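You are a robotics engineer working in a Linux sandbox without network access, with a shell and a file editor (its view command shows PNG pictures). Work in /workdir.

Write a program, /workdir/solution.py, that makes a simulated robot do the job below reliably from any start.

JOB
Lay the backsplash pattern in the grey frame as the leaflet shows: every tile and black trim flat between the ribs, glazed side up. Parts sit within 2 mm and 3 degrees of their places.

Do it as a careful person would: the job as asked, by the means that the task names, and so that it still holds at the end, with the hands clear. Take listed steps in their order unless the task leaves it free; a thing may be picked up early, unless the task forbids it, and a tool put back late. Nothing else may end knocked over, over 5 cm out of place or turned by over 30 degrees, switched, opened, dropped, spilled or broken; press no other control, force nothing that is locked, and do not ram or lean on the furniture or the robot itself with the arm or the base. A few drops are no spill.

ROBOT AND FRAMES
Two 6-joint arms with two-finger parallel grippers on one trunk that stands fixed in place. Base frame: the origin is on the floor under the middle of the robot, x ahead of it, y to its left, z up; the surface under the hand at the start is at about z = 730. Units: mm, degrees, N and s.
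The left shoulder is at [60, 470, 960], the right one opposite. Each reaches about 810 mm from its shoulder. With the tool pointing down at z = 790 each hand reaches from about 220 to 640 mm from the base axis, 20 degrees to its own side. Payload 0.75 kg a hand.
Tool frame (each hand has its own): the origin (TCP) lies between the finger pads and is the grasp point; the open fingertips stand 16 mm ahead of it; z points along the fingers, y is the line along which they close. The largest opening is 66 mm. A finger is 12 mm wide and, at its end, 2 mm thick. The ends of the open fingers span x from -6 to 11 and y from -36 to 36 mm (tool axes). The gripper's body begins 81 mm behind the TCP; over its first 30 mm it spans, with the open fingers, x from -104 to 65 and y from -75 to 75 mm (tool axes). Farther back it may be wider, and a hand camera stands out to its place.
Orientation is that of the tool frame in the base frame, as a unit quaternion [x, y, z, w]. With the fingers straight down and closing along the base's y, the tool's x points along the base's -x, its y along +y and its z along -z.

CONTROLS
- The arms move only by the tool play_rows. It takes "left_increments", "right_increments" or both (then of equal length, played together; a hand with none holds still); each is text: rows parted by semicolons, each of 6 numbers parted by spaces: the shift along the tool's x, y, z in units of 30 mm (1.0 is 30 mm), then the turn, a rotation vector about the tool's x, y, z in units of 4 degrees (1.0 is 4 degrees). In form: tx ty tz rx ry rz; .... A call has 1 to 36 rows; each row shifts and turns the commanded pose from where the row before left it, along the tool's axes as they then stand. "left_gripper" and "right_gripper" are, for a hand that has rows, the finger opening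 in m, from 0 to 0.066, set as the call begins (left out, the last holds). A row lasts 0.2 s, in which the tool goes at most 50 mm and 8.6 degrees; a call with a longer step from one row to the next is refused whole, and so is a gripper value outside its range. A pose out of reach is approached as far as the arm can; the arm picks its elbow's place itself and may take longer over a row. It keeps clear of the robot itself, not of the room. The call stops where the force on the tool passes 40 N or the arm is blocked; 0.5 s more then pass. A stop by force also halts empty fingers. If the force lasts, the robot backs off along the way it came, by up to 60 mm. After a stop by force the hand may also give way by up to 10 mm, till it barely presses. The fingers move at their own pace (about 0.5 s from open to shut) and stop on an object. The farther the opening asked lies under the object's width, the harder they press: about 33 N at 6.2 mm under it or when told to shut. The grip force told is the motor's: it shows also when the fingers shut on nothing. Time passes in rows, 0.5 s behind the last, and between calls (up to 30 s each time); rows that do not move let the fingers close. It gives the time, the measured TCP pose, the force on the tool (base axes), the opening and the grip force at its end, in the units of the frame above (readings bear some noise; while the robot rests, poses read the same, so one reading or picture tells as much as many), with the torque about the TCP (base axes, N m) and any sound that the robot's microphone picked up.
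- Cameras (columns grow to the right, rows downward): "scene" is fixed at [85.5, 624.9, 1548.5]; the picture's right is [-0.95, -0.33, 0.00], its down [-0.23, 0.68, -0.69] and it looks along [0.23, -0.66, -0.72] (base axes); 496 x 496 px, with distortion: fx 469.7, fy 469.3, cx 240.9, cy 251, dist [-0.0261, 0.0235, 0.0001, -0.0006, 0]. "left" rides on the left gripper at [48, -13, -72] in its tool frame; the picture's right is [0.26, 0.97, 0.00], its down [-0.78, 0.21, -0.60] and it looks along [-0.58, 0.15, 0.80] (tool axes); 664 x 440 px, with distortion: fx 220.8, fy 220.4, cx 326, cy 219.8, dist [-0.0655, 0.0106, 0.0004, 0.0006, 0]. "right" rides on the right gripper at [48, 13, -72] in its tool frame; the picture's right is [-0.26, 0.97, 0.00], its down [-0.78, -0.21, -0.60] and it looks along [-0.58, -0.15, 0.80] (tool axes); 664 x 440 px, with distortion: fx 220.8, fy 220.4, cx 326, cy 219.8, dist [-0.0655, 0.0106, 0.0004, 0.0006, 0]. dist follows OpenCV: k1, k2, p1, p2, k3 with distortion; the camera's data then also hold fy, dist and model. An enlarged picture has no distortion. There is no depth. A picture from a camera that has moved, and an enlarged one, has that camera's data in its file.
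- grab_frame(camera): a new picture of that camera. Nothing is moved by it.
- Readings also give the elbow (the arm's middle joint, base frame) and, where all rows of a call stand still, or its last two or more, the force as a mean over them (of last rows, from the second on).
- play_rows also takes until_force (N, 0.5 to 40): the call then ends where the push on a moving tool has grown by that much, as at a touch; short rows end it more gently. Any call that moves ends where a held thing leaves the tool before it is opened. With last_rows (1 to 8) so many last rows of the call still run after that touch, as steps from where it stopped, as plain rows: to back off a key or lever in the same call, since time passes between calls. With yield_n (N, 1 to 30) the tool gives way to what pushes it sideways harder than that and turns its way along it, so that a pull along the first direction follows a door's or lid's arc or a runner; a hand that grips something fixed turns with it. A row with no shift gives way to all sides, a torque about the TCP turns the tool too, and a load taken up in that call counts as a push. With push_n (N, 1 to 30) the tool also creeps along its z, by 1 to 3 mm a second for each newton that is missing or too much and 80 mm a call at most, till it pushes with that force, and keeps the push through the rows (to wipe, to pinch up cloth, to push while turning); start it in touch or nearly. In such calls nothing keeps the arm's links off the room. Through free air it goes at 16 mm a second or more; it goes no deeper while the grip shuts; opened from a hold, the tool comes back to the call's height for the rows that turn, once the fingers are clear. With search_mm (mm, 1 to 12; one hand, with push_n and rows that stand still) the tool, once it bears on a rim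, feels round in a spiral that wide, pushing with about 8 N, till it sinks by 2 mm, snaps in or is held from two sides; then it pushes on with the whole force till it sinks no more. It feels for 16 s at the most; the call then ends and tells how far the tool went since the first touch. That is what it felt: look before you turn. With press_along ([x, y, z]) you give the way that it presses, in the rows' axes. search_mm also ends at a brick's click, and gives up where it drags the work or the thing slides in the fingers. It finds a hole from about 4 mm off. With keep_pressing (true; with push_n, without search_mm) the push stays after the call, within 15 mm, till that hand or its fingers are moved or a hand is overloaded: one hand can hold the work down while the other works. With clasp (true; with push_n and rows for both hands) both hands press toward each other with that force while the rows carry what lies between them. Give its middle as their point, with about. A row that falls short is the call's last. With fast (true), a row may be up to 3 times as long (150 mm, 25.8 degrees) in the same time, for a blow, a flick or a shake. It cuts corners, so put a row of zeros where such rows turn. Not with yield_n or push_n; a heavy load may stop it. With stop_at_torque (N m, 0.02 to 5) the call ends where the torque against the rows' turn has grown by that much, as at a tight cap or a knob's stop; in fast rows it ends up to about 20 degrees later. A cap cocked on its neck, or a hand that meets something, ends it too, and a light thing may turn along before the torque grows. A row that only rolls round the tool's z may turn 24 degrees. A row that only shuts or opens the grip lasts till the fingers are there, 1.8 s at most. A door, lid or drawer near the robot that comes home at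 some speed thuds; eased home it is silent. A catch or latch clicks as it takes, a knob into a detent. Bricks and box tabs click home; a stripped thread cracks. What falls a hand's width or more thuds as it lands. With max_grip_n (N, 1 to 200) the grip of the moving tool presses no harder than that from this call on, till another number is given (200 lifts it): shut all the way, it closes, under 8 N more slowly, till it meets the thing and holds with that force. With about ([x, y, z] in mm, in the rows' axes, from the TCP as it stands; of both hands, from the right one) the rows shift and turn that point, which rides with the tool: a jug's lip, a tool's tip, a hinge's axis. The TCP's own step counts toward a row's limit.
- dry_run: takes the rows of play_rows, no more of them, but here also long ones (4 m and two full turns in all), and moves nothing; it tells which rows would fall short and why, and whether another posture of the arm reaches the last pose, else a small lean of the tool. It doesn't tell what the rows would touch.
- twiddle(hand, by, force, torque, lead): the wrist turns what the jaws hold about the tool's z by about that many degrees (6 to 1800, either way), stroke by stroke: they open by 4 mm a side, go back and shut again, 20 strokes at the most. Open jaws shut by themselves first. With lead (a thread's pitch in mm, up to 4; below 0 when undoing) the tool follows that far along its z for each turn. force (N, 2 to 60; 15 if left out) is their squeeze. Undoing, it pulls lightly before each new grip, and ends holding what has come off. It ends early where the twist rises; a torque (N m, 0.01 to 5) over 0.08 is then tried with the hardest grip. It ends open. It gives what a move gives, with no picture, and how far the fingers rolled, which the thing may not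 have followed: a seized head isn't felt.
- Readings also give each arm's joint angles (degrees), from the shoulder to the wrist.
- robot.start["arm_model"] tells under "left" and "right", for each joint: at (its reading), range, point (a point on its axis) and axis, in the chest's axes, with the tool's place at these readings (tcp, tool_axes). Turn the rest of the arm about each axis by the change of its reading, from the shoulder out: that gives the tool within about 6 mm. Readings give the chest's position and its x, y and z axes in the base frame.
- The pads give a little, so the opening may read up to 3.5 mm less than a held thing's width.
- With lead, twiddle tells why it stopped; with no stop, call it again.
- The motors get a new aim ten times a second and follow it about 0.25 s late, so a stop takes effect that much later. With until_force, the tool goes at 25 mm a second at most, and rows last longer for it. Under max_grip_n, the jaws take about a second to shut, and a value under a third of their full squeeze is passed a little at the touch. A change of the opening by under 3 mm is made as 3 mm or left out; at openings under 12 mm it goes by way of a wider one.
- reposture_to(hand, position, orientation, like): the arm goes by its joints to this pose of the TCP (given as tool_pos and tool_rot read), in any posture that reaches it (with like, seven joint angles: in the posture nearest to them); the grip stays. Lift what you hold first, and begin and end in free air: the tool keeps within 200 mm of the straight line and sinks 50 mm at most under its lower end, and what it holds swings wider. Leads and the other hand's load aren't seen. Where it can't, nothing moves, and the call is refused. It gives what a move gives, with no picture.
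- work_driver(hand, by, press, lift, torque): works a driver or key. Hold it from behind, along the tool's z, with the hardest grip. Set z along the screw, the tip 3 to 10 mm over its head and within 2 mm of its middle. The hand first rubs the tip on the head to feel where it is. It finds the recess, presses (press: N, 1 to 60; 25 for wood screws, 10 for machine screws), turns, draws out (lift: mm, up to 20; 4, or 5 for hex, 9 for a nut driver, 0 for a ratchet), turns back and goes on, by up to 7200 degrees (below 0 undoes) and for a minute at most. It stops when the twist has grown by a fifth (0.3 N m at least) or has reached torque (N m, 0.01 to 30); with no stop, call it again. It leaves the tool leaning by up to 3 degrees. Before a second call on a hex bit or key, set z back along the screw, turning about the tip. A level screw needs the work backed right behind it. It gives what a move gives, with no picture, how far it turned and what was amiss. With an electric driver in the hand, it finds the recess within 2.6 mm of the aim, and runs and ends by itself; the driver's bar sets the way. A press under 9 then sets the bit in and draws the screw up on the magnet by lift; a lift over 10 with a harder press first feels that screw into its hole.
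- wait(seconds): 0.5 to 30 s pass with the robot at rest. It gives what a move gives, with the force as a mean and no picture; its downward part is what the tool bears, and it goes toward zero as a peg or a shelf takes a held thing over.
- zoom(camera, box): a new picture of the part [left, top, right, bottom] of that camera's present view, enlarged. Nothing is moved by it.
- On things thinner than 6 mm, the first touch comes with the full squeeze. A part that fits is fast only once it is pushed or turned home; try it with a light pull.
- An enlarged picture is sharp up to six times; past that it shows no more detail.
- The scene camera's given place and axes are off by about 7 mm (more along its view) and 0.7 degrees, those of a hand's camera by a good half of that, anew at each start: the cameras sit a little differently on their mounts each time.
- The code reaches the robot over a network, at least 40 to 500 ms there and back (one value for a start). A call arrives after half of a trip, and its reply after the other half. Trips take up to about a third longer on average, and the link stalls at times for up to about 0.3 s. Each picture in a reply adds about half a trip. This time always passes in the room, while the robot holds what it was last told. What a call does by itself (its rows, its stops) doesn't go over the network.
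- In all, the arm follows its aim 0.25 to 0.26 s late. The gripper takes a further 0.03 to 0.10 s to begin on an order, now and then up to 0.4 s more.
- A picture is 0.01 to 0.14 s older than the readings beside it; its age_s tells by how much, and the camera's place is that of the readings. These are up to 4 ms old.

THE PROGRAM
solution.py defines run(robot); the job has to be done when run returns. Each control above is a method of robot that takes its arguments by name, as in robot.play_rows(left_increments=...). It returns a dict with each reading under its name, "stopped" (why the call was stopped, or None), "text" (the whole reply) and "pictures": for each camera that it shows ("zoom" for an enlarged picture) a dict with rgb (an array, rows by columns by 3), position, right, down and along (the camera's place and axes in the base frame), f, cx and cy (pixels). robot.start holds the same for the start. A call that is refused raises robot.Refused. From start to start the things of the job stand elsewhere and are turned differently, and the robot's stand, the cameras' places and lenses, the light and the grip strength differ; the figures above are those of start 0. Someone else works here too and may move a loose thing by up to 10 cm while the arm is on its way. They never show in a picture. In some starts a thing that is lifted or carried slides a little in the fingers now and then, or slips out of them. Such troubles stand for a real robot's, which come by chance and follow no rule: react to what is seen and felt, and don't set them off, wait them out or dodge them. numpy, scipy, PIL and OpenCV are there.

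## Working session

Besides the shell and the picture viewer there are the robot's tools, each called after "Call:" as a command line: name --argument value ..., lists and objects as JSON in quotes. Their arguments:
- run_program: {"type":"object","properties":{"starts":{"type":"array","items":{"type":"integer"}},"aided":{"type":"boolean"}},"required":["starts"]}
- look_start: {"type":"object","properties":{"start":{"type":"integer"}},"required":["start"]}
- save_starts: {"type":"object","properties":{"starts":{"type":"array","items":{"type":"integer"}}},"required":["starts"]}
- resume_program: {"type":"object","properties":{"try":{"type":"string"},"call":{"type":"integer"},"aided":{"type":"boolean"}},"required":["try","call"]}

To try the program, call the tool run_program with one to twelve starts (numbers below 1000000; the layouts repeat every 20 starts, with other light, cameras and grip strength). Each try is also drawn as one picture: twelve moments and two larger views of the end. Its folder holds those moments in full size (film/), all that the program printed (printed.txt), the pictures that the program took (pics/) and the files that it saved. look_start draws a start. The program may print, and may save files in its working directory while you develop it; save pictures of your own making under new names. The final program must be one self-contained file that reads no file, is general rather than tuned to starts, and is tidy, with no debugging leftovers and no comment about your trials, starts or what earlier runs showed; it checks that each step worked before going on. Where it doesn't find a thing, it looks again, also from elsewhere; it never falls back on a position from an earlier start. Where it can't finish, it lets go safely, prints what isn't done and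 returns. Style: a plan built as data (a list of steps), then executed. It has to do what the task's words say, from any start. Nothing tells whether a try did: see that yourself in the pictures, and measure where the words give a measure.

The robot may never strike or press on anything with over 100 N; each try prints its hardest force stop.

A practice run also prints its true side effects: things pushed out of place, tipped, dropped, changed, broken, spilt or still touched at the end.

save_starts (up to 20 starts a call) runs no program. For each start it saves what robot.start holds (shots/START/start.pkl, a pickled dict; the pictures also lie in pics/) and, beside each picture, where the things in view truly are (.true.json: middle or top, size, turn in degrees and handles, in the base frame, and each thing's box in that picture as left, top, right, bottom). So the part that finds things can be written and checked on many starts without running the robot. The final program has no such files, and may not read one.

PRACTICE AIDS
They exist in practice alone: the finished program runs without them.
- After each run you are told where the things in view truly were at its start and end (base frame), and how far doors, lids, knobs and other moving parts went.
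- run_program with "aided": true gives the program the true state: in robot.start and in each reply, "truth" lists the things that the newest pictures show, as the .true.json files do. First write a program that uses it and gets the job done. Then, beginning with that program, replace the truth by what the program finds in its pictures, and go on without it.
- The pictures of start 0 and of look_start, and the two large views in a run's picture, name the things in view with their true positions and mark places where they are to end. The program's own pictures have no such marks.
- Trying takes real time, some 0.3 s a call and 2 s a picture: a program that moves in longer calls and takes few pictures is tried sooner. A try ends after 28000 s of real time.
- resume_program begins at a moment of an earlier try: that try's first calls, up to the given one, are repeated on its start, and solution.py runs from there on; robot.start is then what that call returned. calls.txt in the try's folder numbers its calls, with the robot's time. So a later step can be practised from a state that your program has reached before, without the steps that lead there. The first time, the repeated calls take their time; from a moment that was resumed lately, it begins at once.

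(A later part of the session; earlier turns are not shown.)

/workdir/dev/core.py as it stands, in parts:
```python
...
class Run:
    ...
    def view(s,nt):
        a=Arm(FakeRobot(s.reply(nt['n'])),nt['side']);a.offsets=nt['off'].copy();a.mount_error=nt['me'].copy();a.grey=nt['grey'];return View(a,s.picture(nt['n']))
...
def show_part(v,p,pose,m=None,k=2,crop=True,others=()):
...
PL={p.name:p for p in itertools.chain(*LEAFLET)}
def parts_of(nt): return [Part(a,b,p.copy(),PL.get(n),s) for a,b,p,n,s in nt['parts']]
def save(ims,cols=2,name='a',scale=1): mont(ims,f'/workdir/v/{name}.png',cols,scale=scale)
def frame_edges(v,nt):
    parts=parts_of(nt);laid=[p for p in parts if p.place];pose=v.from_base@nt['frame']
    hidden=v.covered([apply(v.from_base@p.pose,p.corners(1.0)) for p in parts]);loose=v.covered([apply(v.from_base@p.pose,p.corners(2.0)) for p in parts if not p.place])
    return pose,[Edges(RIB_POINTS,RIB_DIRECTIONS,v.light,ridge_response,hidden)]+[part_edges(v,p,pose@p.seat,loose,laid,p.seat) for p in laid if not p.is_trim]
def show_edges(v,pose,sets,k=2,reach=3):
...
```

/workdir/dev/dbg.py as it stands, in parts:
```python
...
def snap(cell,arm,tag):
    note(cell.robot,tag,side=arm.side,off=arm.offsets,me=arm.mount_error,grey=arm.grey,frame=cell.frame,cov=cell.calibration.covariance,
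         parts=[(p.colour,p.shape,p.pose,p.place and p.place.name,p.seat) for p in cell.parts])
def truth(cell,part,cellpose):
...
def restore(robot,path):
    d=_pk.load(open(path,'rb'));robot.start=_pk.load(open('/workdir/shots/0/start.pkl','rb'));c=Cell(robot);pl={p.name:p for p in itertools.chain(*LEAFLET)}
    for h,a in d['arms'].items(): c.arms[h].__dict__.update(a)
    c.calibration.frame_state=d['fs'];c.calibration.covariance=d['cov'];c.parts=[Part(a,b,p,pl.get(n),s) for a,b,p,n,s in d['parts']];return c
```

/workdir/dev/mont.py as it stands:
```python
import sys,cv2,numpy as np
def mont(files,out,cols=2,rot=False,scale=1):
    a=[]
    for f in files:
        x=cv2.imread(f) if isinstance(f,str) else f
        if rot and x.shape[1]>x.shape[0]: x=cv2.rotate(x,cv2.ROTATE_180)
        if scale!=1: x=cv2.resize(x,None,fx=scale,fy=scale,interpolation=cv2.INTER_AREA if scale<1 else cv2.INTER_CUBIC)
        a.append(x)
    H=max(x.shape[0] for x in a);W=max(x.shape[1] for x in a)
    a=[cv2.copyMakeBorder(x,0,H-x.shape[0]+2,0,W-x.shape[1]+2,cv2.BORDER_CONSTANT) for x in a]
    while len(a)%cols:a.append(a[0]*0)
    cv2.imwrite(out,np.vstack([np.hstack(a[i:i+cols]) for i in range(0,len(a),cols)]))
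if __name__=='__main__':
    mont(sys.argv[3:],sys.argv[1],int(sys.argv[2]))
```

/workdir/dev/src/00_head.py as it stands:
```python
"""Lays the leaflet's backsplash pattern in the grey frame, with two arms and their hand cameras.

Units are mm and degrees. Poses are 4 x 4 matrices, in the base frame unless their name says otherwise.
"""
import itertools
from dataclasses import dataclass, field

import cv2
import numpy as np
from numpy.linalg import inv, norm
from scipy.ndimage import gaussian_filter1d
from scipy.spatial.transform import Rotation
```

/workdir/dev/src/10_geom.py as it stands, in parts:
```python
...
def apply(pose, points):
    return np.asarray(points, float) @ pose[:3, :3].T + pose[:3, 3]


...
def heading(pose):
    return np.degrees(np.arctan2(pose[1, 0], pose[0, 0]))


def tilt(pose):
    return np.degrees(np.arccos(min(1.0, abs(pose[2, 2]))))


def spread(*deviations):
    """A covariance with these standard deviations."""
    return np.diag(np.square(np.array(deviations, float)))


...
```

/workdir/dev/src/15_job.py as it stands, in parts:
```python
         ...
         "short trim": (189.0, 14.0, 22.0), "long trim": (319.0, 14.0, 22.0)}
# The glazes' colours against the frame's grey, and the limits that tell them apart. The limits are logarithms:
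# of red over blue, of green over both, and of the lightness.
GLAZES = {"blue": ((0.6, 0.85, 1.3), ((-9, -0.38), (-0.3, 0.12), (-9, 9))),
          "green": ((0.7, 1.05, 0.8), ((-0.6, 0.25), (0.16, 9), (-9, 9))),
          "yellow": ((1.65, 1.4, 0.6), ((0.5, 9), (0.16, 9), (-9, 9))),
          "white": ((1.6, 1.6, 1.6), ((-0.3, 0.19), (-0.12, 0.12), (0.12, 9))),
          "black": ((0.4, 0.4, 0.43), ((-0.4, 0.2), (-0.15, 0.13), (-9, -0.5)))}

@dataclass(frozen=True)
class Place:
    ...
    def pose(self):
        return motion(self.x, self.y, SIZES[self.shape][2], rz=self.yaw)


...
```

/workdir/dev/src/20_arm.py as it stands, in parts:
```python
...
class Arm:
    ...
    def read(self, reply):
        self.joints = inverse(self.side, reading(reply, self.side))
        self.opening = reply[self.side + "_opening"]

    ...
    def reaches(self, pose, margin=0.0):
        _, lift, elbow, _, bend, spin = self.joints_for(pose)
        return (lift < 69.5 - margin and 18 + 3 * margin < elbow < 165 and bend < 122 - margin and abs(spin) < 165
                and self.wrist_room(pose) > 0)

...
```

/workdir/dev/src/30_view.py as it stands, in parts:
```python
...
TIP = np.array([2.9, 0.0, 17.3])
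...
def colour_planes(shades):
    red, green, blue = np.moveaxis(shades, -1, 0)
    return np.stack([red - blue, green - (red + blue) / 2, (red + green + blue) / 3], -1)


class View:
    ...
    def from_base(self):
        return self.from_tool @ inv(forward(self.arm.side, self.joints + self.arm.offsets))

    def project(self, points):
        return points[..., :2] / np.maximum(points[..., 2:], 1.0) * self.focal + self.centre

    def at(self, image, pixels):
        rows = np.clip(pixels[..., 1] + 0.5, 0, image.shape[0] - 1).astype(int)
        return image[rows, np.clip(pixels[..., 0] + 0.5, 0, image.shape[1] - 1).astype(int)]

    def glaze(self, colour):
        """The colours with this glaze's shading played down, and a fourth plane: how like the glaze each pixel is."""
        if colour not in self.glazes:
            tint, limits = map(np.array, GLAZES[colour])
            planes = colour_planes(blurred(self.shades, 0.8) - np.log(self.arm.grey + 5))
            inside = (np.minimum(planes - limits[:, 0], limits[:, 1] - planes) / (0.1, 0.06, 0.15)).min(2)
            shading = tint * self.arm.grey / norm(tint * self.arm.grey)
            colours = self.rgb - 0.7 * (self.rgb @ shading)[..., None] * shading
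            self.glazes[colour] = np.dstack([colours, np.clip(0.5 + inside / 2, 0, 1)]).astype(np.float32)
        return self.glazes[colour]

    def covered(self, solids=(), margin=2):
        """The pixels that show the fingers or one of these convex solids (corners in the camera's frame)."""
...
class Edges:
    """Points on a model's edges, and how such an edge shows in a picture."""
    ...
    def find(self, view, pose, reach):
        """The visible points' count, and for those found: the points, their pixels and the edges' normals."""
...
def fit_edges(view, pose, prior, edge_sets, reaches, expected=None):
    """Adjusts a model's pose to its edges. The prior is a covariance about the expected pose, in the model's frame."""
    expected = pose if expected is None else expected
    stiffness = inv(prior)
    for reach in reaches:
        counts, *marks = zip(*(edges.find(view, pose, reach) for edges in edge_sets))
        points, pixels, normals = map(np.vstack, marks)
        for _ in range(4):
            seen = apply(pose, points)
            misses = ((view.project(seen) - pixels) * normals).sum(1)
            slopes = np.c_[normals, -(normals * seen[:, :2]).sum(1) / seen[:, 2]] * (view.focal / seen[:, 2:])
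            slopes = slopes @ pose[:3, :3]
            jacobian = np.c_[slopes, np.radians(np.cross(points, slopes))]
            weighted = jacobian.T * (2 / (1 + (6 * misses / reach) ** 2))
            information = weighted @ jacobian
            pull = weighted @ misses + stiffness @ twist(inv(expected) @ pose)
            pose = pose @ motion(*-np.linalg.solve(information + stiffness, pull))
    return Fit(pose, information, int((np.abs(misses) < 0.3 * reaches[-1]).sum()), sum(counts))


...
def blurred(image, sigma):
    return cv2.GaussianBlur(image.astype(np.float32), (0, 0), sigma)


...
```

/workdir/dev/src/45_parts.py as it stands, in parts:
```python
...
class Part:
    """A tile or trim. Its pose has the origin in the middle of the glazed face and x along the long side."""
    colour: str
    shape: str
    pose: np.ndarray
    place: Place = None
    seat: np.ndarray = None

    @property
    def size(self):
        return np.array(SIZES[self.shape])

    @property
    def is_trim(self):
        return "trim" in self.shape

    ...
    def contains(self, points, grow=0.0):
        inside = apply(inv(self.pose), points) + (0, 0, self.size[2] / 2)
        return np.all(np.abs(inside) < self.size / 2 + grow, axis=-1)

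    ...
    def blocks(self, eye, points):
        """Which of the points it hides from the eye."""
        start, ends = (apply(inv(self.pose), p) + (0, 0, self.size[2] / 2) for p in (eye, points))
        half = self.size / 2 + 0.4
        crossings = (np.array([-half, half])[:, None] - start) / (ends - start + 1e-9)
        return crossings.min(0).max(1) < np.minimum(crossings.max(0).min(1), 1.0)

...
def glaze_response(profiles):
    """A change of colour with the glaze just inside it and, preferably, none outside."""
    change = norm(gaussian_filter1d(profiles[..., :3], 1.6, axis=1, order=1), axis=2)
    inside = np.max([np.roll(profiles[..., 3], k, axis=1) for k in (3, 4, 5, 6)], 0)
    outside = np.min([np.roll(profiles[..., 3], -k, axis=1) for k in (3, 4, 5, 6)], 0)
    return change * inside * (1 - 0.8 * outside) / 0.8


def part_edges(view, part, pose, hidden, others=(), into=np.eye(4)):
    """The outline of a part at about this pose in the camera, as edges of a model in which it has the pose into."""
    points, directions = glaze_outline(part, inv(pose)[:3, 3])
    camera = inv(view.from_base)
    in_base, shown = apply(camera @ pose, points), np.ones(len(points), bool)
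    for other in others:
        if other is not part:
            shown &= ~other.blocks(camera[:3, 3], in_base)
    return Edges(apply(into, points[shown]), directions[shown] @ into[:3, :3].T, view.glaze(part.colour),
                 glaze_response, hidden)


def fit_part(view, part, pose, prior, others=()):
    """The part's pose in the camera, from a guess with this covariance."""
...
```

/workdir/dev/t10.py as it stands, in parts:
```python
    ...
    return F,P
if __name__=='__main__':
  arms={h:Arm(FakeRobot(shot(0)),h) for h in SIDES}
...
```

View /workdir/v/a.png

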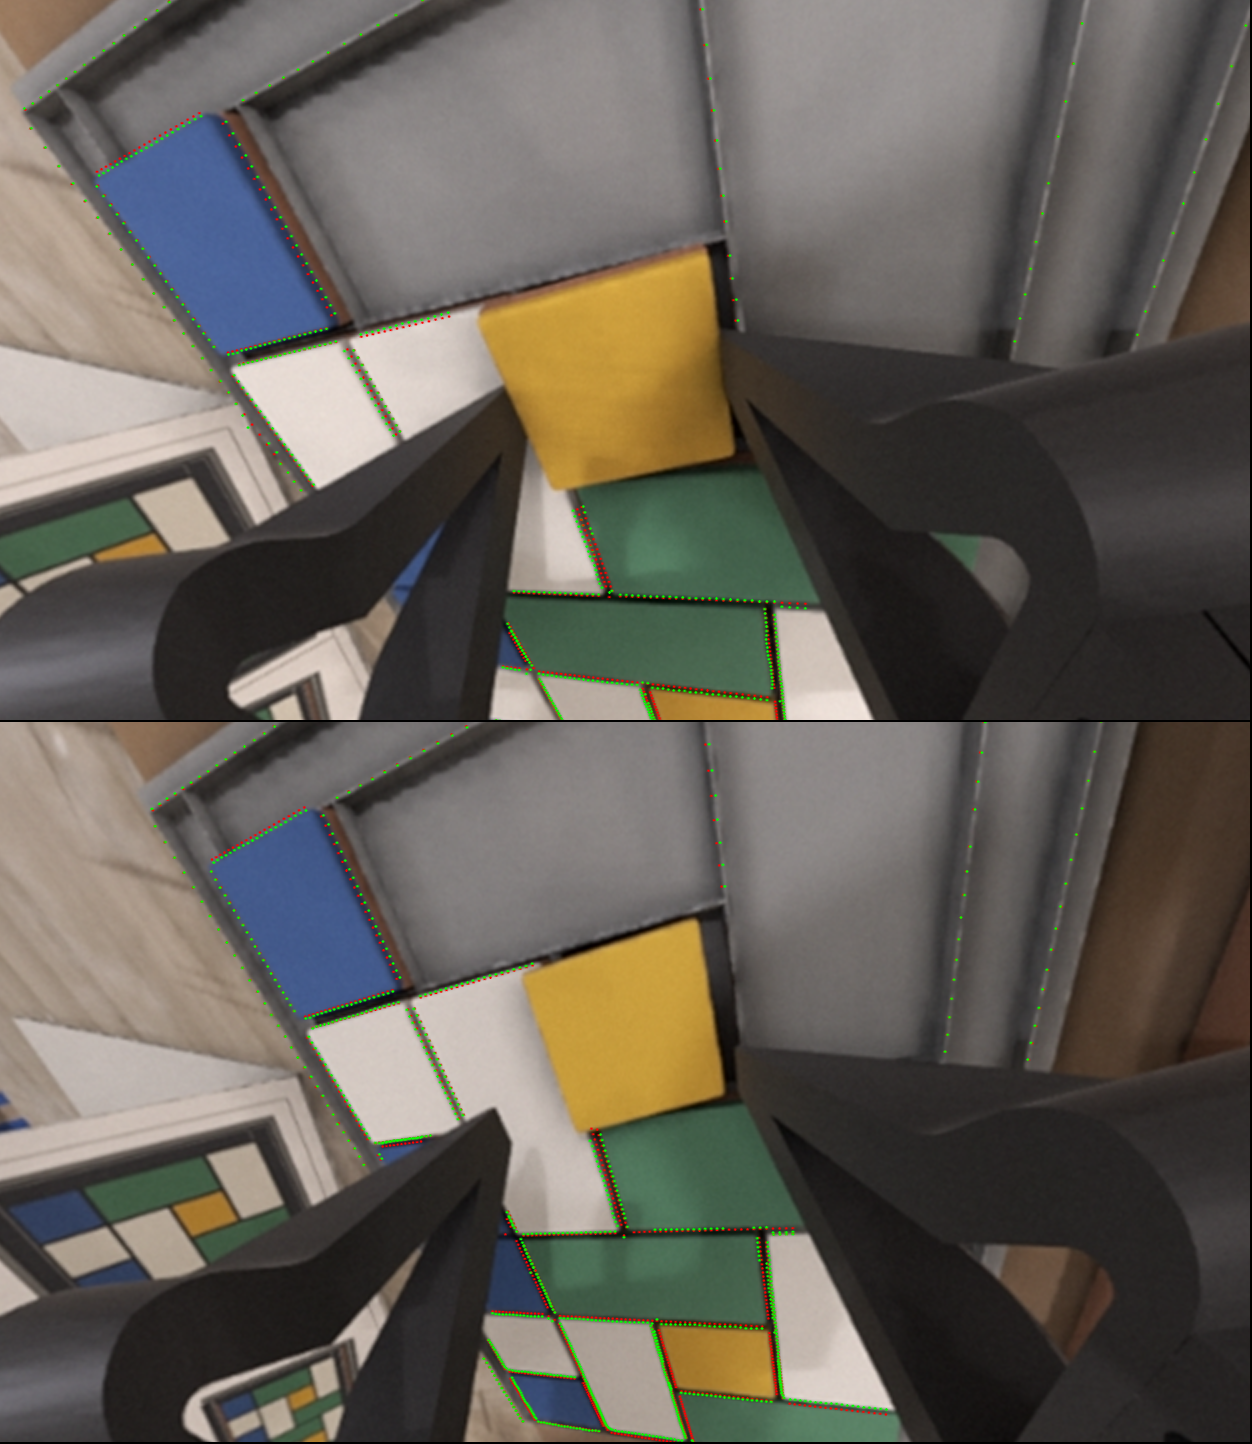

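```bash
cd /workdir/dev; python3 - <<'E'
p='src/45_parts.py';s=open(p).read()
s=s.replace("    seat: np.ndarray = None\n","")
open(p,'w').write(s)
for p in('core.py','dbg.py'):
    s=open(p).read()
    s=s.replace(",p.seat) for p in cell.parts","s,None) for p in cell.parts".replace("s,",",")).replace("Part(a,b,p,pl.get(n),s)","Part(a,b,p,pl.get(n))").replace("PL.get(n),s)","PL.get(n))").replace("pose@p.seat,loose,laid,p.seat","pose@p.place.pose,loose,laid,p.place.pose")
    open(p,'w').write(s)
E
cat > q7.py <<'E'
from core import *
r=Run(int(sys.argv[1]))
for nt in [n for n in r.notes if n['tag'] in('hover','seated','laid')]:
    v=r.view(nt);pose,sets=frame_edges(v,nt);t=time.time()
    f=fit_edges(v,pose,spread(1,1,1,.2,.2,.2),sets,(6,4,3,2,2));t=time.time()-t
    g=fit_edges(v,pose,spread(1,1,1,.2,.2,.2),sets[:1],(6,4,3,2,2))
    res=[]
    for ss in(sets[:1],sets[1:]):
        m=[];n=0
        for e in ss:
            k,P,u,nr=e.find(v,f.pose,3);n+=k;m+=list(((u-v.project(apply(f.pose,P)))*nr).sum(1))
        m=np.array(m);res.append(f'{n:4d} med {np.median(m):5.2f} <.6 {(abs(m)<.6).sum()/n:.2f} <1 {(abs(m)<1).sum()/n:.2f} <1.5 {(abs(m)<1.5).sum()/n:.2f}')
    tcp=apply(inv(f.pose)@v.from_tool,TIP);d=apply(inv(g.pose)@v.from_tool,TIP)-tcp
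    print(nt['n'],nt['tag'][:5],*res,'tip diff ribs-only',d,round(t,2))
E
python3 q7.py 12
```

```text
17 hover   75 med  0.07 <.6 0.61 <1 0.67 <1.5 0.79  350 med -0.04 <.6 0.50 <1 0.54 <1.5 0.58 tip diff ribs-only [-0.23 -0.19 -0.51] 0.06
26 seate   57 med  0.08 <.6 0.60 <1 0.77 <1.5 0.77  298 med -0.02 <.6 0.64 <1 0.66 <1.5 0.66 tip diff ribs-only [-0.13 -0.18 -0.18] 0.06
29 laid  125 med  0.19 <.6 0.94 <1 0.98 <1.5 0.98  318 med -0.12 <.6 0.63 <1 0.69 <1.5 0.79 tip diff ribs-only [-0.17  0.2  -0.24] 0.06
40 hover  316 med  0.07 <.6 0.63 <1 0.65 <1.5 0.67  245 med -0.13 <.6 0.49 <1 0.62 <1.5 0.68 tip diff ribs-only [-0.01  0.04 -0.24] 0.07
54 seate  228 med  0.05 <.6 0.68 <1 0.71 <1.5 0.71  242 med  0.09 <.6 0.49 <1 0.58 <1.5 0.72 tip diff ribs-only [-0.02  0.08 -0.21] 0.06
57 laid  280 med  0.14 <.6 0.78 <1 0.87 <1.5 0.89  315 med -0.05 <.6 0.62 <1 0.76 <1.5 0.83 tip diff ribs-only [ 0.16 -0.03 -0.18] 0.06
67 hover  187 med  0.02 <.6 0.70 <1 0.78 <1.5 0.83  573 med  0.06 <.6 0.49 <1 0.56 <1.5 0.60 tip diff ribs-only [ 0.04 -0.27 -0.12] 0.08
72 seate  171 med  0.02 <.6 0.70 <1 0.86 <1.5 0.89  444 med  0.11 <.6 0.52 <1 0.60 <1.5 0.66 tip diff ribs-only [ 0.01  0.35 -0.42] 0.12
75 laid  266 med  0.10 <.6 0.72 <1 0.82 <1.5 0.89  572 med  0.02 <.6 0.53 <1 0.63 <1.5 0.72 tip diff ribs-only [-0.   -0.06 -0.31] 0.1
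85 hover  145 med  0.09 <.6 0.69 <1 0.77 <1.5 0.79  277 med -0.00 <.6 0.41 <1 0.45 <1.5 0.49 tip diff ribs-only [ 0.02 -0.09 -0.13] 0.05
94 seate  110 med  0.04 <.6 0.37 <1 0.63 <1.5 0.74  185 med  0.10 <.6 0.58 <1 0.68 <1.5 0.75 tip diff ribs-only [-0.09 -0.73 -0.28] 0.04
97 laid  156 med  0.04 <.6 0.76 <1 0.90 <1.5 0.93  258 med  0.04 <.6 0.62 <1 0.80 <1.5 0.92 tip diff ribs-only [-0.2  -0.7  -0.18] 0.05
107 hover  152 med -0.09 <.6 0.78 <1 0.81 <1.5 0.82  597 med  0.17 <.6 0.47 <1 0.52 <1.5 0.60 tip diff ribs-only [ 0.04  0.   -0.09] 0.09
116 seate  126 med -0.01 <.6 0.81 <1 0.81 <1.5 0.81  489 med  0.10 <.6 0.65 <1 0.68 <1.5 0.70 tip diff ribs-only [0.01 0.19 0.  ] 0.08
119 laid  138 med  0.02 <.6 0.92 <1 0.93 <1.5 0.93  640 med  0.08 <.6 0.48 <1 0.52 <1.5 0.64 tip diff ribs-only [ 0.04  0.26 -0.01] 0.09
130 hover  123 med  0.03 <.6 0.85 <1 0.99 <1.5 1.00  746 med  0.08 <.6 0.50 <1 0.59 <1.5 0.66 tip diff ribs-only [ 0.02  0.02 -0.19] 0.05
151 laid  114 med -0.06 <.6 0.93 <1 0.99 <1.5 1.00  936 med -0.09 <.6 0.47 <1 0.58 <1.5 0.74 tip diff ribs-only [ 0.15 -0.41  0.09] 0.06
```

```bash
cd /workdir/dev; cat > q8.py <<'E'
from core import *
rows=[]
for run in(11,12):
  r=Run(run)
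  for nt in [n for n in r.notes if n['tag'] in('laid',) and n['n']<150+100*(run==11)]:
    v=r.view(nt);pose,sets=frame_edges(v,nt)
    g=fit_edges(v,pose,spread(1,1,1,.2,.2,.2),sets[:1],(6,4,3,2,2));eye=inv(g.pose)[:3,3]
    laid=[p for p in parts_of(nt) if p.place]
    for p,e in zip(laid,sets[1:]):
        k,P,u,nr=e.find(v,g.pose,4)
        if not len(P): continue
        X=apply(g.pose,P);m=((u-v.project(X))*nr).sum(1);L=apply(inv(p.place.pose),P)
        ax=(abs(L[:,:2])-p.size[:2]/2).argmax(1);out=np.zeros_like(L);out[np.arange(len(L)),ax]=np.sign(L[np.arange(len(L)),ax]);out=out@p.place.pose[:3,:3].T
        ang=np.degrees(np.arctan2(((eye-P)*out).sum(1),(eye-P)[:,2]))
        probe=apply(nt['frame'],P+6*out-(0,0,3));nb=np.any([o.contains(probe) for o in laid],0)
        for a,b,c,d in zip(ang,nb,m,X[:,2]): rows.append((a,b,c,d,list(GLAZES).index(p.colour)))
R=np.array(rows)
for col in range(4):
  print(list(GLAZES)[col])
  for nb in(0,1):
    o=''
    for a in range(-70,70,14):
        s=R[(R[:,1]==nb)&(R[:,0]>=a)&(R[:,0]<a+14)&(R[:,4]==col)]
        o+=f'{a+7:4d}: {np.median(s[:,2]):5.2f}±{np.std(s[:,2]):.1f}' if len(s)>15 else f'{a+7:4d}: '+' '*9
    print(nb,o)
E
python3 q8.py
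```

```text
blue
0  -63: -0.31±0.8 -49: -0.39±0.5 -35: -0.22±0.2 -21:  0.63±0.5  -7:  0.57±0.7   7:  0.19±0.3  21:  0.33±0.5  35:  1.02±0.2  49:  1.40±0.2  63:          
1  -63: -0.65±0.7 -49: -0.63±1.0 -35: -0.47±1.7 -21:            -7:  0.91±1.3   7: -0.77±1.7  21:  2.45±0.8  35:  2.22±1.2  49:  2.23±0.2  63:          
green
0  -63:  1.92±1.2 -49: -0.45±0.2 -35: -0.78±0.2 -21:            -7:  2.29±0.2   7:  0.84±1.1  21:  0.45±0.9  35:            49:            63:          
1  -63:  1.27±0.9 -49:  0.45±1.3 -35:  0.02±0.1 -21:            -7:             7: -0.16±0.4  21:  2.97±1.1  35:  2.30±0.7  49:            63:          
yellow
0  -63:           -49:           -35:           -21:            -7:             7:            21: -0.21±1.8  35:            49:            63:          
1  -63:           -49:  1.30±1.2 -35:           -21:            -7:             7:  1.41±0.2  21:            35:  2.78±0.1  49:            63:          
white
0  -63: -0.64±0.1 -49: -0.55±0.2 -35: -0.35±0.2 -21: -0.59±0.2  -7: -0.31±0.2   7:  0.32±0.4  21: -1.06±0.8  35: -0.54±0.7  49:  1.18±1.1  63:          
1  -63: -0.32±0.5 -49: -0.45±0.3 -35: -0.07±0.3 -21: -0.32±0.2  -7:  0.33±0.2   7:  0.16±0.6  21: -0.37±0.1  35: -2.28±0.8  49: -1.48±0.8  63:          
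```

```bash
cd /workdir/dev; cat > q9.py <<'E'
from core import *
import pickle
D=[]
for run in(11,12):
  r=Run(run)
  for nt in [n for n in r.notes if n['tag'] in('laid',) and n['n']<150+110*(run==11)]:
    v=r.view(nt);pose,sets=frame_edges(v,nt)
    g=fit_edges(v,pose,spread(1,1,1,.2,.2,.2),sets[:1],(6,4,3,2,2));D.append((v,nt,g.pose,sets))
def stats(make):
  rows=[]
  for v,nt,pose,sets in D:
    eye=inv(pose)[:3,3];laid=[p for p in parts_of(nt) if p.place]
    for p,e in zip(laid,sets[1:]):
        e=make(v,p,e);k,P,u,nr=e.find(v,pose,4)
        rows+=[(0,0,99,0,list(GLAZES).index(p.colour))]*(k-len(P))
        if not len(P): continue
        X=apply(pose,P);m=((u-v.project(X))*nr).sum(1);L=apply(inv(p.place.pose),P)
        ax=(abs(L[:,:2])-p.size[:2]/2).argmax(1);out=np.zeros_like(L);out[np.arange(len(L)),ax]=np.sign(L[np.arange(len(L)),ax]);out=out@p.place.pose[:3,:3].T
        ang=np.degrees(np.arctan2(((eye-P)*out).sum(1),(eye-P)[:,2]))
        probe=apply(nt['frame'],P+6*out-(0,0,3));nb=np.any([o.contains(probe) for o in laid],0)
        for a,b,c,d in zip(ang,nb,m,X[:,2]): rows.append((a,b,c,d,list(GLAZES).index(p.colour)))
  A=np.array(rows);R=A[A[:,2]<50]
  for col in range(4):
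    a=A[A[:,4]==col];print(list(GLAZES)[col],'found %.2f <1px %.2f'%((a[:,2]<50).mean(),(abs(a[:,2])<1).mean()))
    for nb in(0,1):
      o=''
      for a in range(-70,56,14):
        s=R[(R[:,1]==nb)&(R[:,0]>=a)&(R[:,0]<a+14)&(R[:,4]==col)]
        o+=f'{a+7:4d}: {np.median(s[:,2]):5.2f}±{np.std(s[:,2]):.1f}' if len(s)>15 else f'{a+7:4d}: '+' '*9
      print(nb,o)
W={'blue':(-.8,-.2,1),'green':(-.8,1,-.2),'yellow':(.4,.6,-1),'white':(-.1,.2,.5)}
def A(v,p,e):
    im=np.dstack([v.rgb/v.arm.grey@np.array(W[p.colour],np.float32)*140,v.glaze(p.colour)[...,3]]).astype(np.float32)
    def resp(pr):
        ch=-gaussian_filter1d(pr[...,0],1.6,axis=1,order=1);ins=np.max([np.roll(pr[...,1],k,axis=1) for k in(3,4,5,6)],0);out=np.min([np.roll(pr[...,1],-k,axis=1) for k in(3,4,5,6)],0)
        return ch*ins*(1-.5*out)/1.0
    return Edges(e.points,e.directions,im,resp,e.hidden)
if __name__=='__main__':
  stats(lambda v,p,e:e);print();stats(A)
E
python3 q9.py
```

```text
blue found 0.97 <1px 0.62
0  -63: -0.32±0.8 -49: -0.59±0.4 -35: -0.22±0.2 -21:  0.63±0.5  -7:  0.98±1.0   7:  0.19±0.3  21:  0.33±0.5  35:  1.03±0.2  49:  1.40±0.2
1  -63:  0.70±0.8 -49: -0.46±1.0 -35: -0.47±1.7 -21: -0.62±0.4  -7:  0.91±1.3   7: -0.77±1.7  21:  2.45±0.8  35:  2.21±1.1  49:  2.23±0.2
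green found 1.00 <1px 0.53
0  -63:  1.92±1.2 -49: -0.52±0.1 -35: -0.78±0.2 -21:            -7:  2.29±0.2   7:  0.84±1.1  21:  0.45±0.9  35:            49:          
1  -63:  1.27±0.9 -49:  0.45±1.3 -35:  0.01±0.5 -21:            -7:             7: -0.16±0.4  21:  2.97±1.1  35:  2.30±0.7  49:          
yellow found 0.83 <1px 0.25
0  -63:           -49:           -35:           -21:            -7:             7:            21: -0.21±1.8  35:            49:          
1  -63:           -49:  1.30±1.2 -35:           -21:            -7:             7:  1.41±0.2  21:            35:  2.78±0.1  49:          
white found 1.00 <1px 0.79
0  -63: -0.64±0.1 -49: -0.64±0.2 -35: -0.35±0.2 -21: -0.59±0.2  -7: -0.31±0.2   7:  0.32±0.4  21: -1.06±0.8  35:  0.00±0.8  49:  1.18±1.1
1  -63: -0.36±0.5 -49: -0.45±0.3 -35: -0.09±0.3 -21: -0.32±0.2  -7:  0.33±0.2   7:  0.16±0.6  21: -0.80±0.3  35: -2.28±0.8  49: -1.48±0.8

blue found 0.99 <1px 0.80
0  -63: -0.41±0.4 -49: -0.51±0.3 -35: -0.24±0.2 -21:  0.50±0.5  -7:  1.04±0.8   7: -0.13±0.2  21: -0.03±0.7  35:  0.71±0.3  49:  1.18±0.2
1  -63: -0.57±0.2 -49: -0.77±0.2 -35: -0.96±0.7 -21: -0.46±0.2  -7:  0.18±0.9   7: -0.72±1.0  21: -0.38±0.1  35: -0.33±0.8  49:  0.46±1.1
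green found 1.00 <1px 0.92
0  -63: -0.24±0.2 -49: -0.55±0.1 -35: -0.71±0.2 -21:            -7:  0.66±0.3   7:  0.70±1.0  21:  0.15±0.2  35:            49:          
1  -63: -0.38±0.1 -49: -0.47±0.3 -35: -0.04±0.4 -21:            -7:             7: -0.10±0.5  21: -0.19±0.3  35: -0.47±0.7  49:          
yellow found 1.00 <1px 0.81
0  -63:           -49:           -35:           -21:            -7:             7:            21:  0.63±0.3  35:            49:          
1  -63:           -49: -0.64±0.5 -35:  0.05±0.2 -21:  0.07±0.1  -7:             7:  1.51±0.1  21:            35: -0.49±0.2  49:          
white found 0.99 <1px 0.77
0  -63: -0.63±0.1 -49: -0.64±0.2 -35: -0.35±0.2 -21: -0.60±0.2  -7: -0.33±0.2   7:  0.35±0.4  21: -1.02±0.8  35:  0.03±0.7  49:  1.18±1.0
1  -63: -0.45±0.5 -49: -0.50±0.3 -35: -0.09±0.3 -21: -0.35±0.2  -7:  0.23±0.2   7:  0.13±0.6  21: -0.79±0.3  35: -2.26±0.7  49: -1.48±0.8
```

```bash
cd /workdir/dev; cp -r src /tmp/src_old; python3 - <<'E'
p='src/15_job.py';s=open(p).read()
a=s.index("# The glazes' colours");b=s.index("@dataclass(frozen=True)")
s=s[:a]+'''# For each glaze: the mix of red, green, blue and colourfulness in which it stands out, and the limits that tell it
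# from the others. These are logarithms, against the frame's grey: red over blue, green over both, and lightness.
GLAZES = {"blue": ((-0.8, -0.2, 1.0, 0.0), ((-9, -0.38), (-0.3, 0.12), (-9, 9))),
          "green": ((-0.8, 1.0, -0.2, 0.0), ((-0.6, 0.25), (0.16, 9), (-9, 9))),
          "yellow": ((0.4, 0.6, -1.0, 0.0), ((0.5, 9), (0.16, 9), (-9, 9))),
          "white": ((0.1, 0.2, 0.2, -0.5), ((-0.3, 0.19), (-0.12, 0.12), (0.12, 9))),
          "black": ((-0.15, -0.15, -0.1, -1.0), ((-0.4, 0.2), (-0.15, 0.13), (-9, -0.5)))}


'''+s[b:]
open(p,'w').write(s)
p='src/30_view.py';s=open(p).read()
a=s.index('        """The colours with this glaze');b=s.index("        return self.glazes[colour]")
s=s[:a]+'''        """Two planes: one in which this glaze stands out, and how like the glaze each pixel is."""
        if colour not in self.glazes:
            mix, limits = map(np.float32, GLAZES[colour])
            inside = np.minimum(self.hues - limits[:, 0], limits[:, 1] - self.hues) / np.float32((0.1, 0.06, 0.15))
            balanced = self.rgb * np.float32(140 / self.arm.grey)
            red, green, blue = cv2.split(balanced)
            colourfulness = np.maximum(np.maximum(red, green), blue) - np.minimum(np.minimum(red, green), blue)
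            self.glazes[colour] = np.dstack([balanced @ mix[:3] + colourfulness * mix[3],
                                             np.clip(0.5 + np.minimum.reduce(cv2.split(inside)) / 2, 0, 1)])
'''+s[b:]
s=s.replace('''    def glaze(self, colour):''','''    @cached_property
    def hues(self):
        return colour_planes(blurred(self.shades, 0.8) - np.float32(np.log(self.arm.grey + 5)))

    def glaze(self, colour):''')
s=s.replace("np.abs(misses) < 0.3 * reaches[-1]","np.abs(misses) < 0.5 * reaches[-1]")
open(p,'w').write(s)
p='src/00_head.py';s=open(p).read()
s=s.replace("from dataclasses import dataclass, field\n","from dataclasses import dataclass\nfrom functools import cached_property\n")
open(p,'w').write(s)
p='src/45_parts.py';s=open(p).read()
a=s.index('    """A change of colour with');b=s.index("def part_edges")
s=s[:a]+'''    """A drop in contrast with the glaze just inside it and, preferably, none outside."""
    contrast, likeness = np.moveaxis(profiles, -1, 0)
    inside = np.max([np.roll(likeness, k, axis=1) for k in (3, 4, 5, 6)], 0)
    outside = np.min([np.roll(likeness, -k, axis=1) for k in (3, 4, 5, 6)], 0)
    return -gaussian_filter1d(contrast, 1.6, axis=1, order=1) * inside * (1 - 0.5 * outside)


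'''+s[b:]
s=s.replace("[..., 3]","[..., 1]").replace("half = self.size / 2 + 0.4","half = self.size / 2 + (2.0, 2.0, 0.3)")
open(p,'w').write(s)
E
sed -i 's/stats(lambda v,p,e:e);print();stats(A)/stats(lambda v,p,e:e)/' q9.py; python3 q9.py
cat > q10.py <<'E'
from core import *
r=Run(8);ims=[]
for nt in r.notes:
    if 'part' in nt and nt['tag'] in('over','lift') and 'trim' in nt['part'][1]:
        v=r.view(nt);p=Part(*nt['part']);f=fit_part(v,p,v.from_base@p.pose,spread(3,3,2,.5,.5,2));T=inv(v.from_base)@f.pose
        print(nt['n'],nt['tag'],f.agreeing,f.visible,T[:3,3],round(heading(T),2),round(tilt(T),2))
        if nt['tag']=='lift' or len(ims)%2==0 and nt['n']%2: ims.append(show_part(v,p,f.pose,crop=False)[40:840,300:1100])
save(ims[:6],3,scale=.6)
E
python3 q10.py
```

```text
blue found 0.99 <1px 0.82
0  -63: -0.41±0.4 -49: -0.51±0.3 -35: -0.24±0.2 -21:  0.50±0.5  -7:  1.04±0.8   7: -0.12±0.2  21: -0.03±0.7  35:  0.71±0.3  49:  1.18±0.2
1  -63: -0.57±0.2 -49: -0.77±0.2 -35: -0.96±0.7 -21: -0.46±0.2  -7:  0.40±0.7   7:  0.25±1.1  21:            35: -0.06±0.6  49:          
green found 1.00 <1px 0.93
0  -63: -0.24±0.2 -49: -0.55±0.1 -35: -0.71±0.2 -21:            -7:  0.66±0.3   7:  0.70±1.0  21:  0.15±0.2  35:            49:          
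1  -63: -0.38±0.1 -49: -0.47±0.3 -35: -0.04±0.4 -21:            -7:             7: -0.10±0.5  21:            35:            49:          
yellow found 1.00 <1px 0.78
0  -63:           -49:           -35:           -21:            -7:             7:            21:  0.63±0.3  35:            49:          
1  -63:           -49: -0.64±0.5 -35:  0.05±0.2 -21:  0.07±0.1  -7:             7:  1.51±0.1  21:            35:            49:          
white found 0.99 <1px 0.91
0  -63: -0.62±0.1 -49: -0.63±0.2 -35: -0.35±0.2 -21: -0.62±0.2  -7: -0.34±0.2   7:  0.44±0.3  21: -0.95±0.8  35:  0.04±0.7  49:  1.21±0.5
1  -63: -0.23±0.5 -49: -0.33±0.4 -35: -0.04±0.4 -21: -0.36±0.2  -7:  0.35±0.2   7:  0.17±0.6  21: -0.77±0.3  35: -2.21±0.2  49:          
85 over 0 229 [303.79  38.89 759.88] 90.31 0.85
87 over 0 227 [301.34  41.31 763.63] 90.07 0.0
90 over 0 229 [301.62  43.6  763.87] 90.04 0.0
92 over 0 229 [301.41  46.6  764.63] 89.9 0.0
98 lift 0 77 [306.68  54.46 786.58] 89.84 2.5
111 over 0 271 [300.94  39.51 763.12] 90.25 0.42
113 over 0 287 [300.05  41.89 763.8 ] 89.69 0.0
116 over 0 293 [300.39  41.66 763.87] 89.76 0.0
118 over 0 294 [300.91  41.61 763.54] 89.75 0.0
124 lift 0 88 [302.74  43.41 786.85] 89.34 1.22
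137 over 0 325 [300.56  41.21 763.45] 89.65 0.0
139 over 0 326 [303.31  39.7  763.91] 89.81 0.0
142 over 0 326 [304.39  38.56 763.16] 89.96 0.0
144 over 0 326 [304.35  39.6  763.36] 89.81 0.0
150 lift 0 70 [302.27  45.45 780.44] 89.65 1.02
223 over 0 157 [ 453.52 -214.45  757.44] 0.37 0.48
225 over 0 155 [ 455.45 -215.66  762.22] 0.48 0.0
228 over 0 157 [ 451.35 -215.03  766.56] 0.26 0.0
233 over 0 159 [ 453.84 -215.46  763.42] 0.27 0.0
239 lift 0 103 [ 449.18 -216.4   785.94] -0.04 0.69
```

View /workdir/v/a.png

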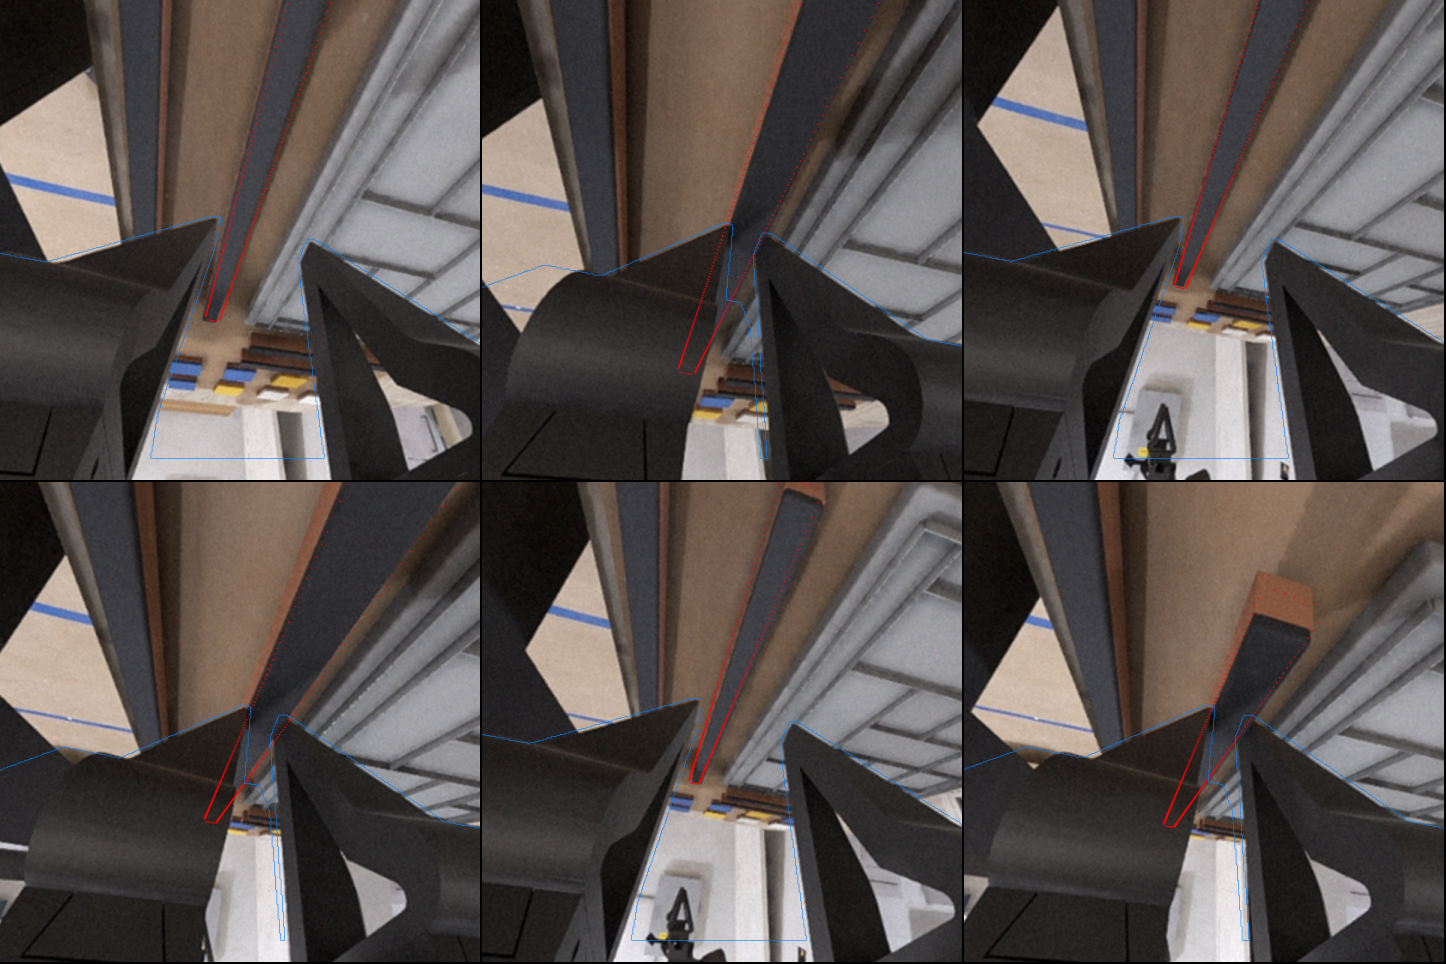

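```bash
cd /workdir/dev; cat > q11.py <<'E'
from core import *
r=Run(8)
nt=[n for n in r.notes if n['n']==113][0];v=r.view(nt);p=Part(*nt['part']);pose=v.from_base@p.pose
g=v.glaze('black');print(g.shape,g.dtype,g[120,380:440:3].T)
e=part_edges(v,p,pose,v.covered());print(e.find(v,pose,4)[0],len(e.find(v,pose,4)[1]))
E
python3 q11.py; grep -n "def glaze_response" -A8 src/45_parts.py
```

```text
(500, 724, 2) float32 [[-530349.94 -553081.   -269643.28 -307494.22 -356884.38 -360069.75 -362375.4  -386315.2  -377814.94 -373631.5  -385594.25 -406813.12 -374832.12 -372135.56 -394463.1  -365421.38 -514901.22
  -653855.2  -666692.6  -752119.7 ]
 [      0.         0.         0.         0.         0.         0.         0.         0.         0.         0.         0.         0.         0.         0.         0.         0.         0.
        0.         0.         0.  ]]
287 0
57:def glaze_response(profiles):
58-    """A drop in contrast with the glaze just inside it and, preferably, none outside."""
59-    contrast, likeness = np.moveaxis(profiles, -1, 0)
60-    inside = np.max([np.roll(likeness, k, axis=1) for k in (3, 4, 5, 6)], 0)
61-    outside = np.min([np.roll(likeness, -k, axis=1) for k in (3, 4, 5, 6)], 0)
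62-    return -gaussian_filter1d(contrast, 1.6, axis=1, order=1) * inside * (1 - 0.5 * outside)
63-
64-
65-def part_edges(view, part, pose, hidden, others=(), into=np.eye(4)):
```

```bash
cd /workdir/dev; sed -i 's/^r=Run(8);ims=\[\]/r=Run(8);ims=[];G={n["side"]:n["grey"] for n in Run(9).notes}\nfor nt in r.notes: nt["grey"]=G[nt["side"]]/' q10.py; python3 q10.py
```

```text
85 over 227 227 [301.22  41.48 764.75] 90.21 1.13
87 over 225 225 [301.38  43.47 765.03] 90.22 0.43
90 over 229 229 [301.3   44.82 764.88] 90.11 0.43
92 over 229 229 [301.32  46.72 764.61] 89.83 0.21
98 lift 73 73 [307.61  54.42 787.75] 90.64 2.45
111 over 269 269 [299.74  42.82 765.73] 89.78 0.73
113 over 286 286 [300.06  43.62 764.85] 89.82 0.42
116 over 292 292 [300.58  43.24 764.3 ] 89.87 0.32
118 over 292 292 [300.22  43.44 764.1 ] 89.76 0.37
124 lift 83 83 [300.81  43.42 787.71] 88.96 1.3
137 over 320 326 [303.15  40.26 765.08] 89.93 0.85
139 over 326 326 [304.21  39.73 763.88] 90.1 0.57
142 over 326 326 [304.32  39.01 763.46] 89.97 0.41
144 over 325 326 [303.96  39.76 763.08] 89.94 0.37
150 lift 63 63 [303.06  41.88 782.84] 90.03 1.19
223 over 159 159 [ 455.82 -215.57  762.49] 0.34 0.48
225 over 155 155 [ 455.54 -215.48  763.43] 0.28 0.27
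228 over 159 159 [ 453.86 -215.23  763.89] 0.25 0.17
233 over 159 159 [ 454.24 -215.2   764.16] 0.22 0.27
239 lift 112 112 [ 450.31 -218.35  786.7 ] -0.27 0.74
```

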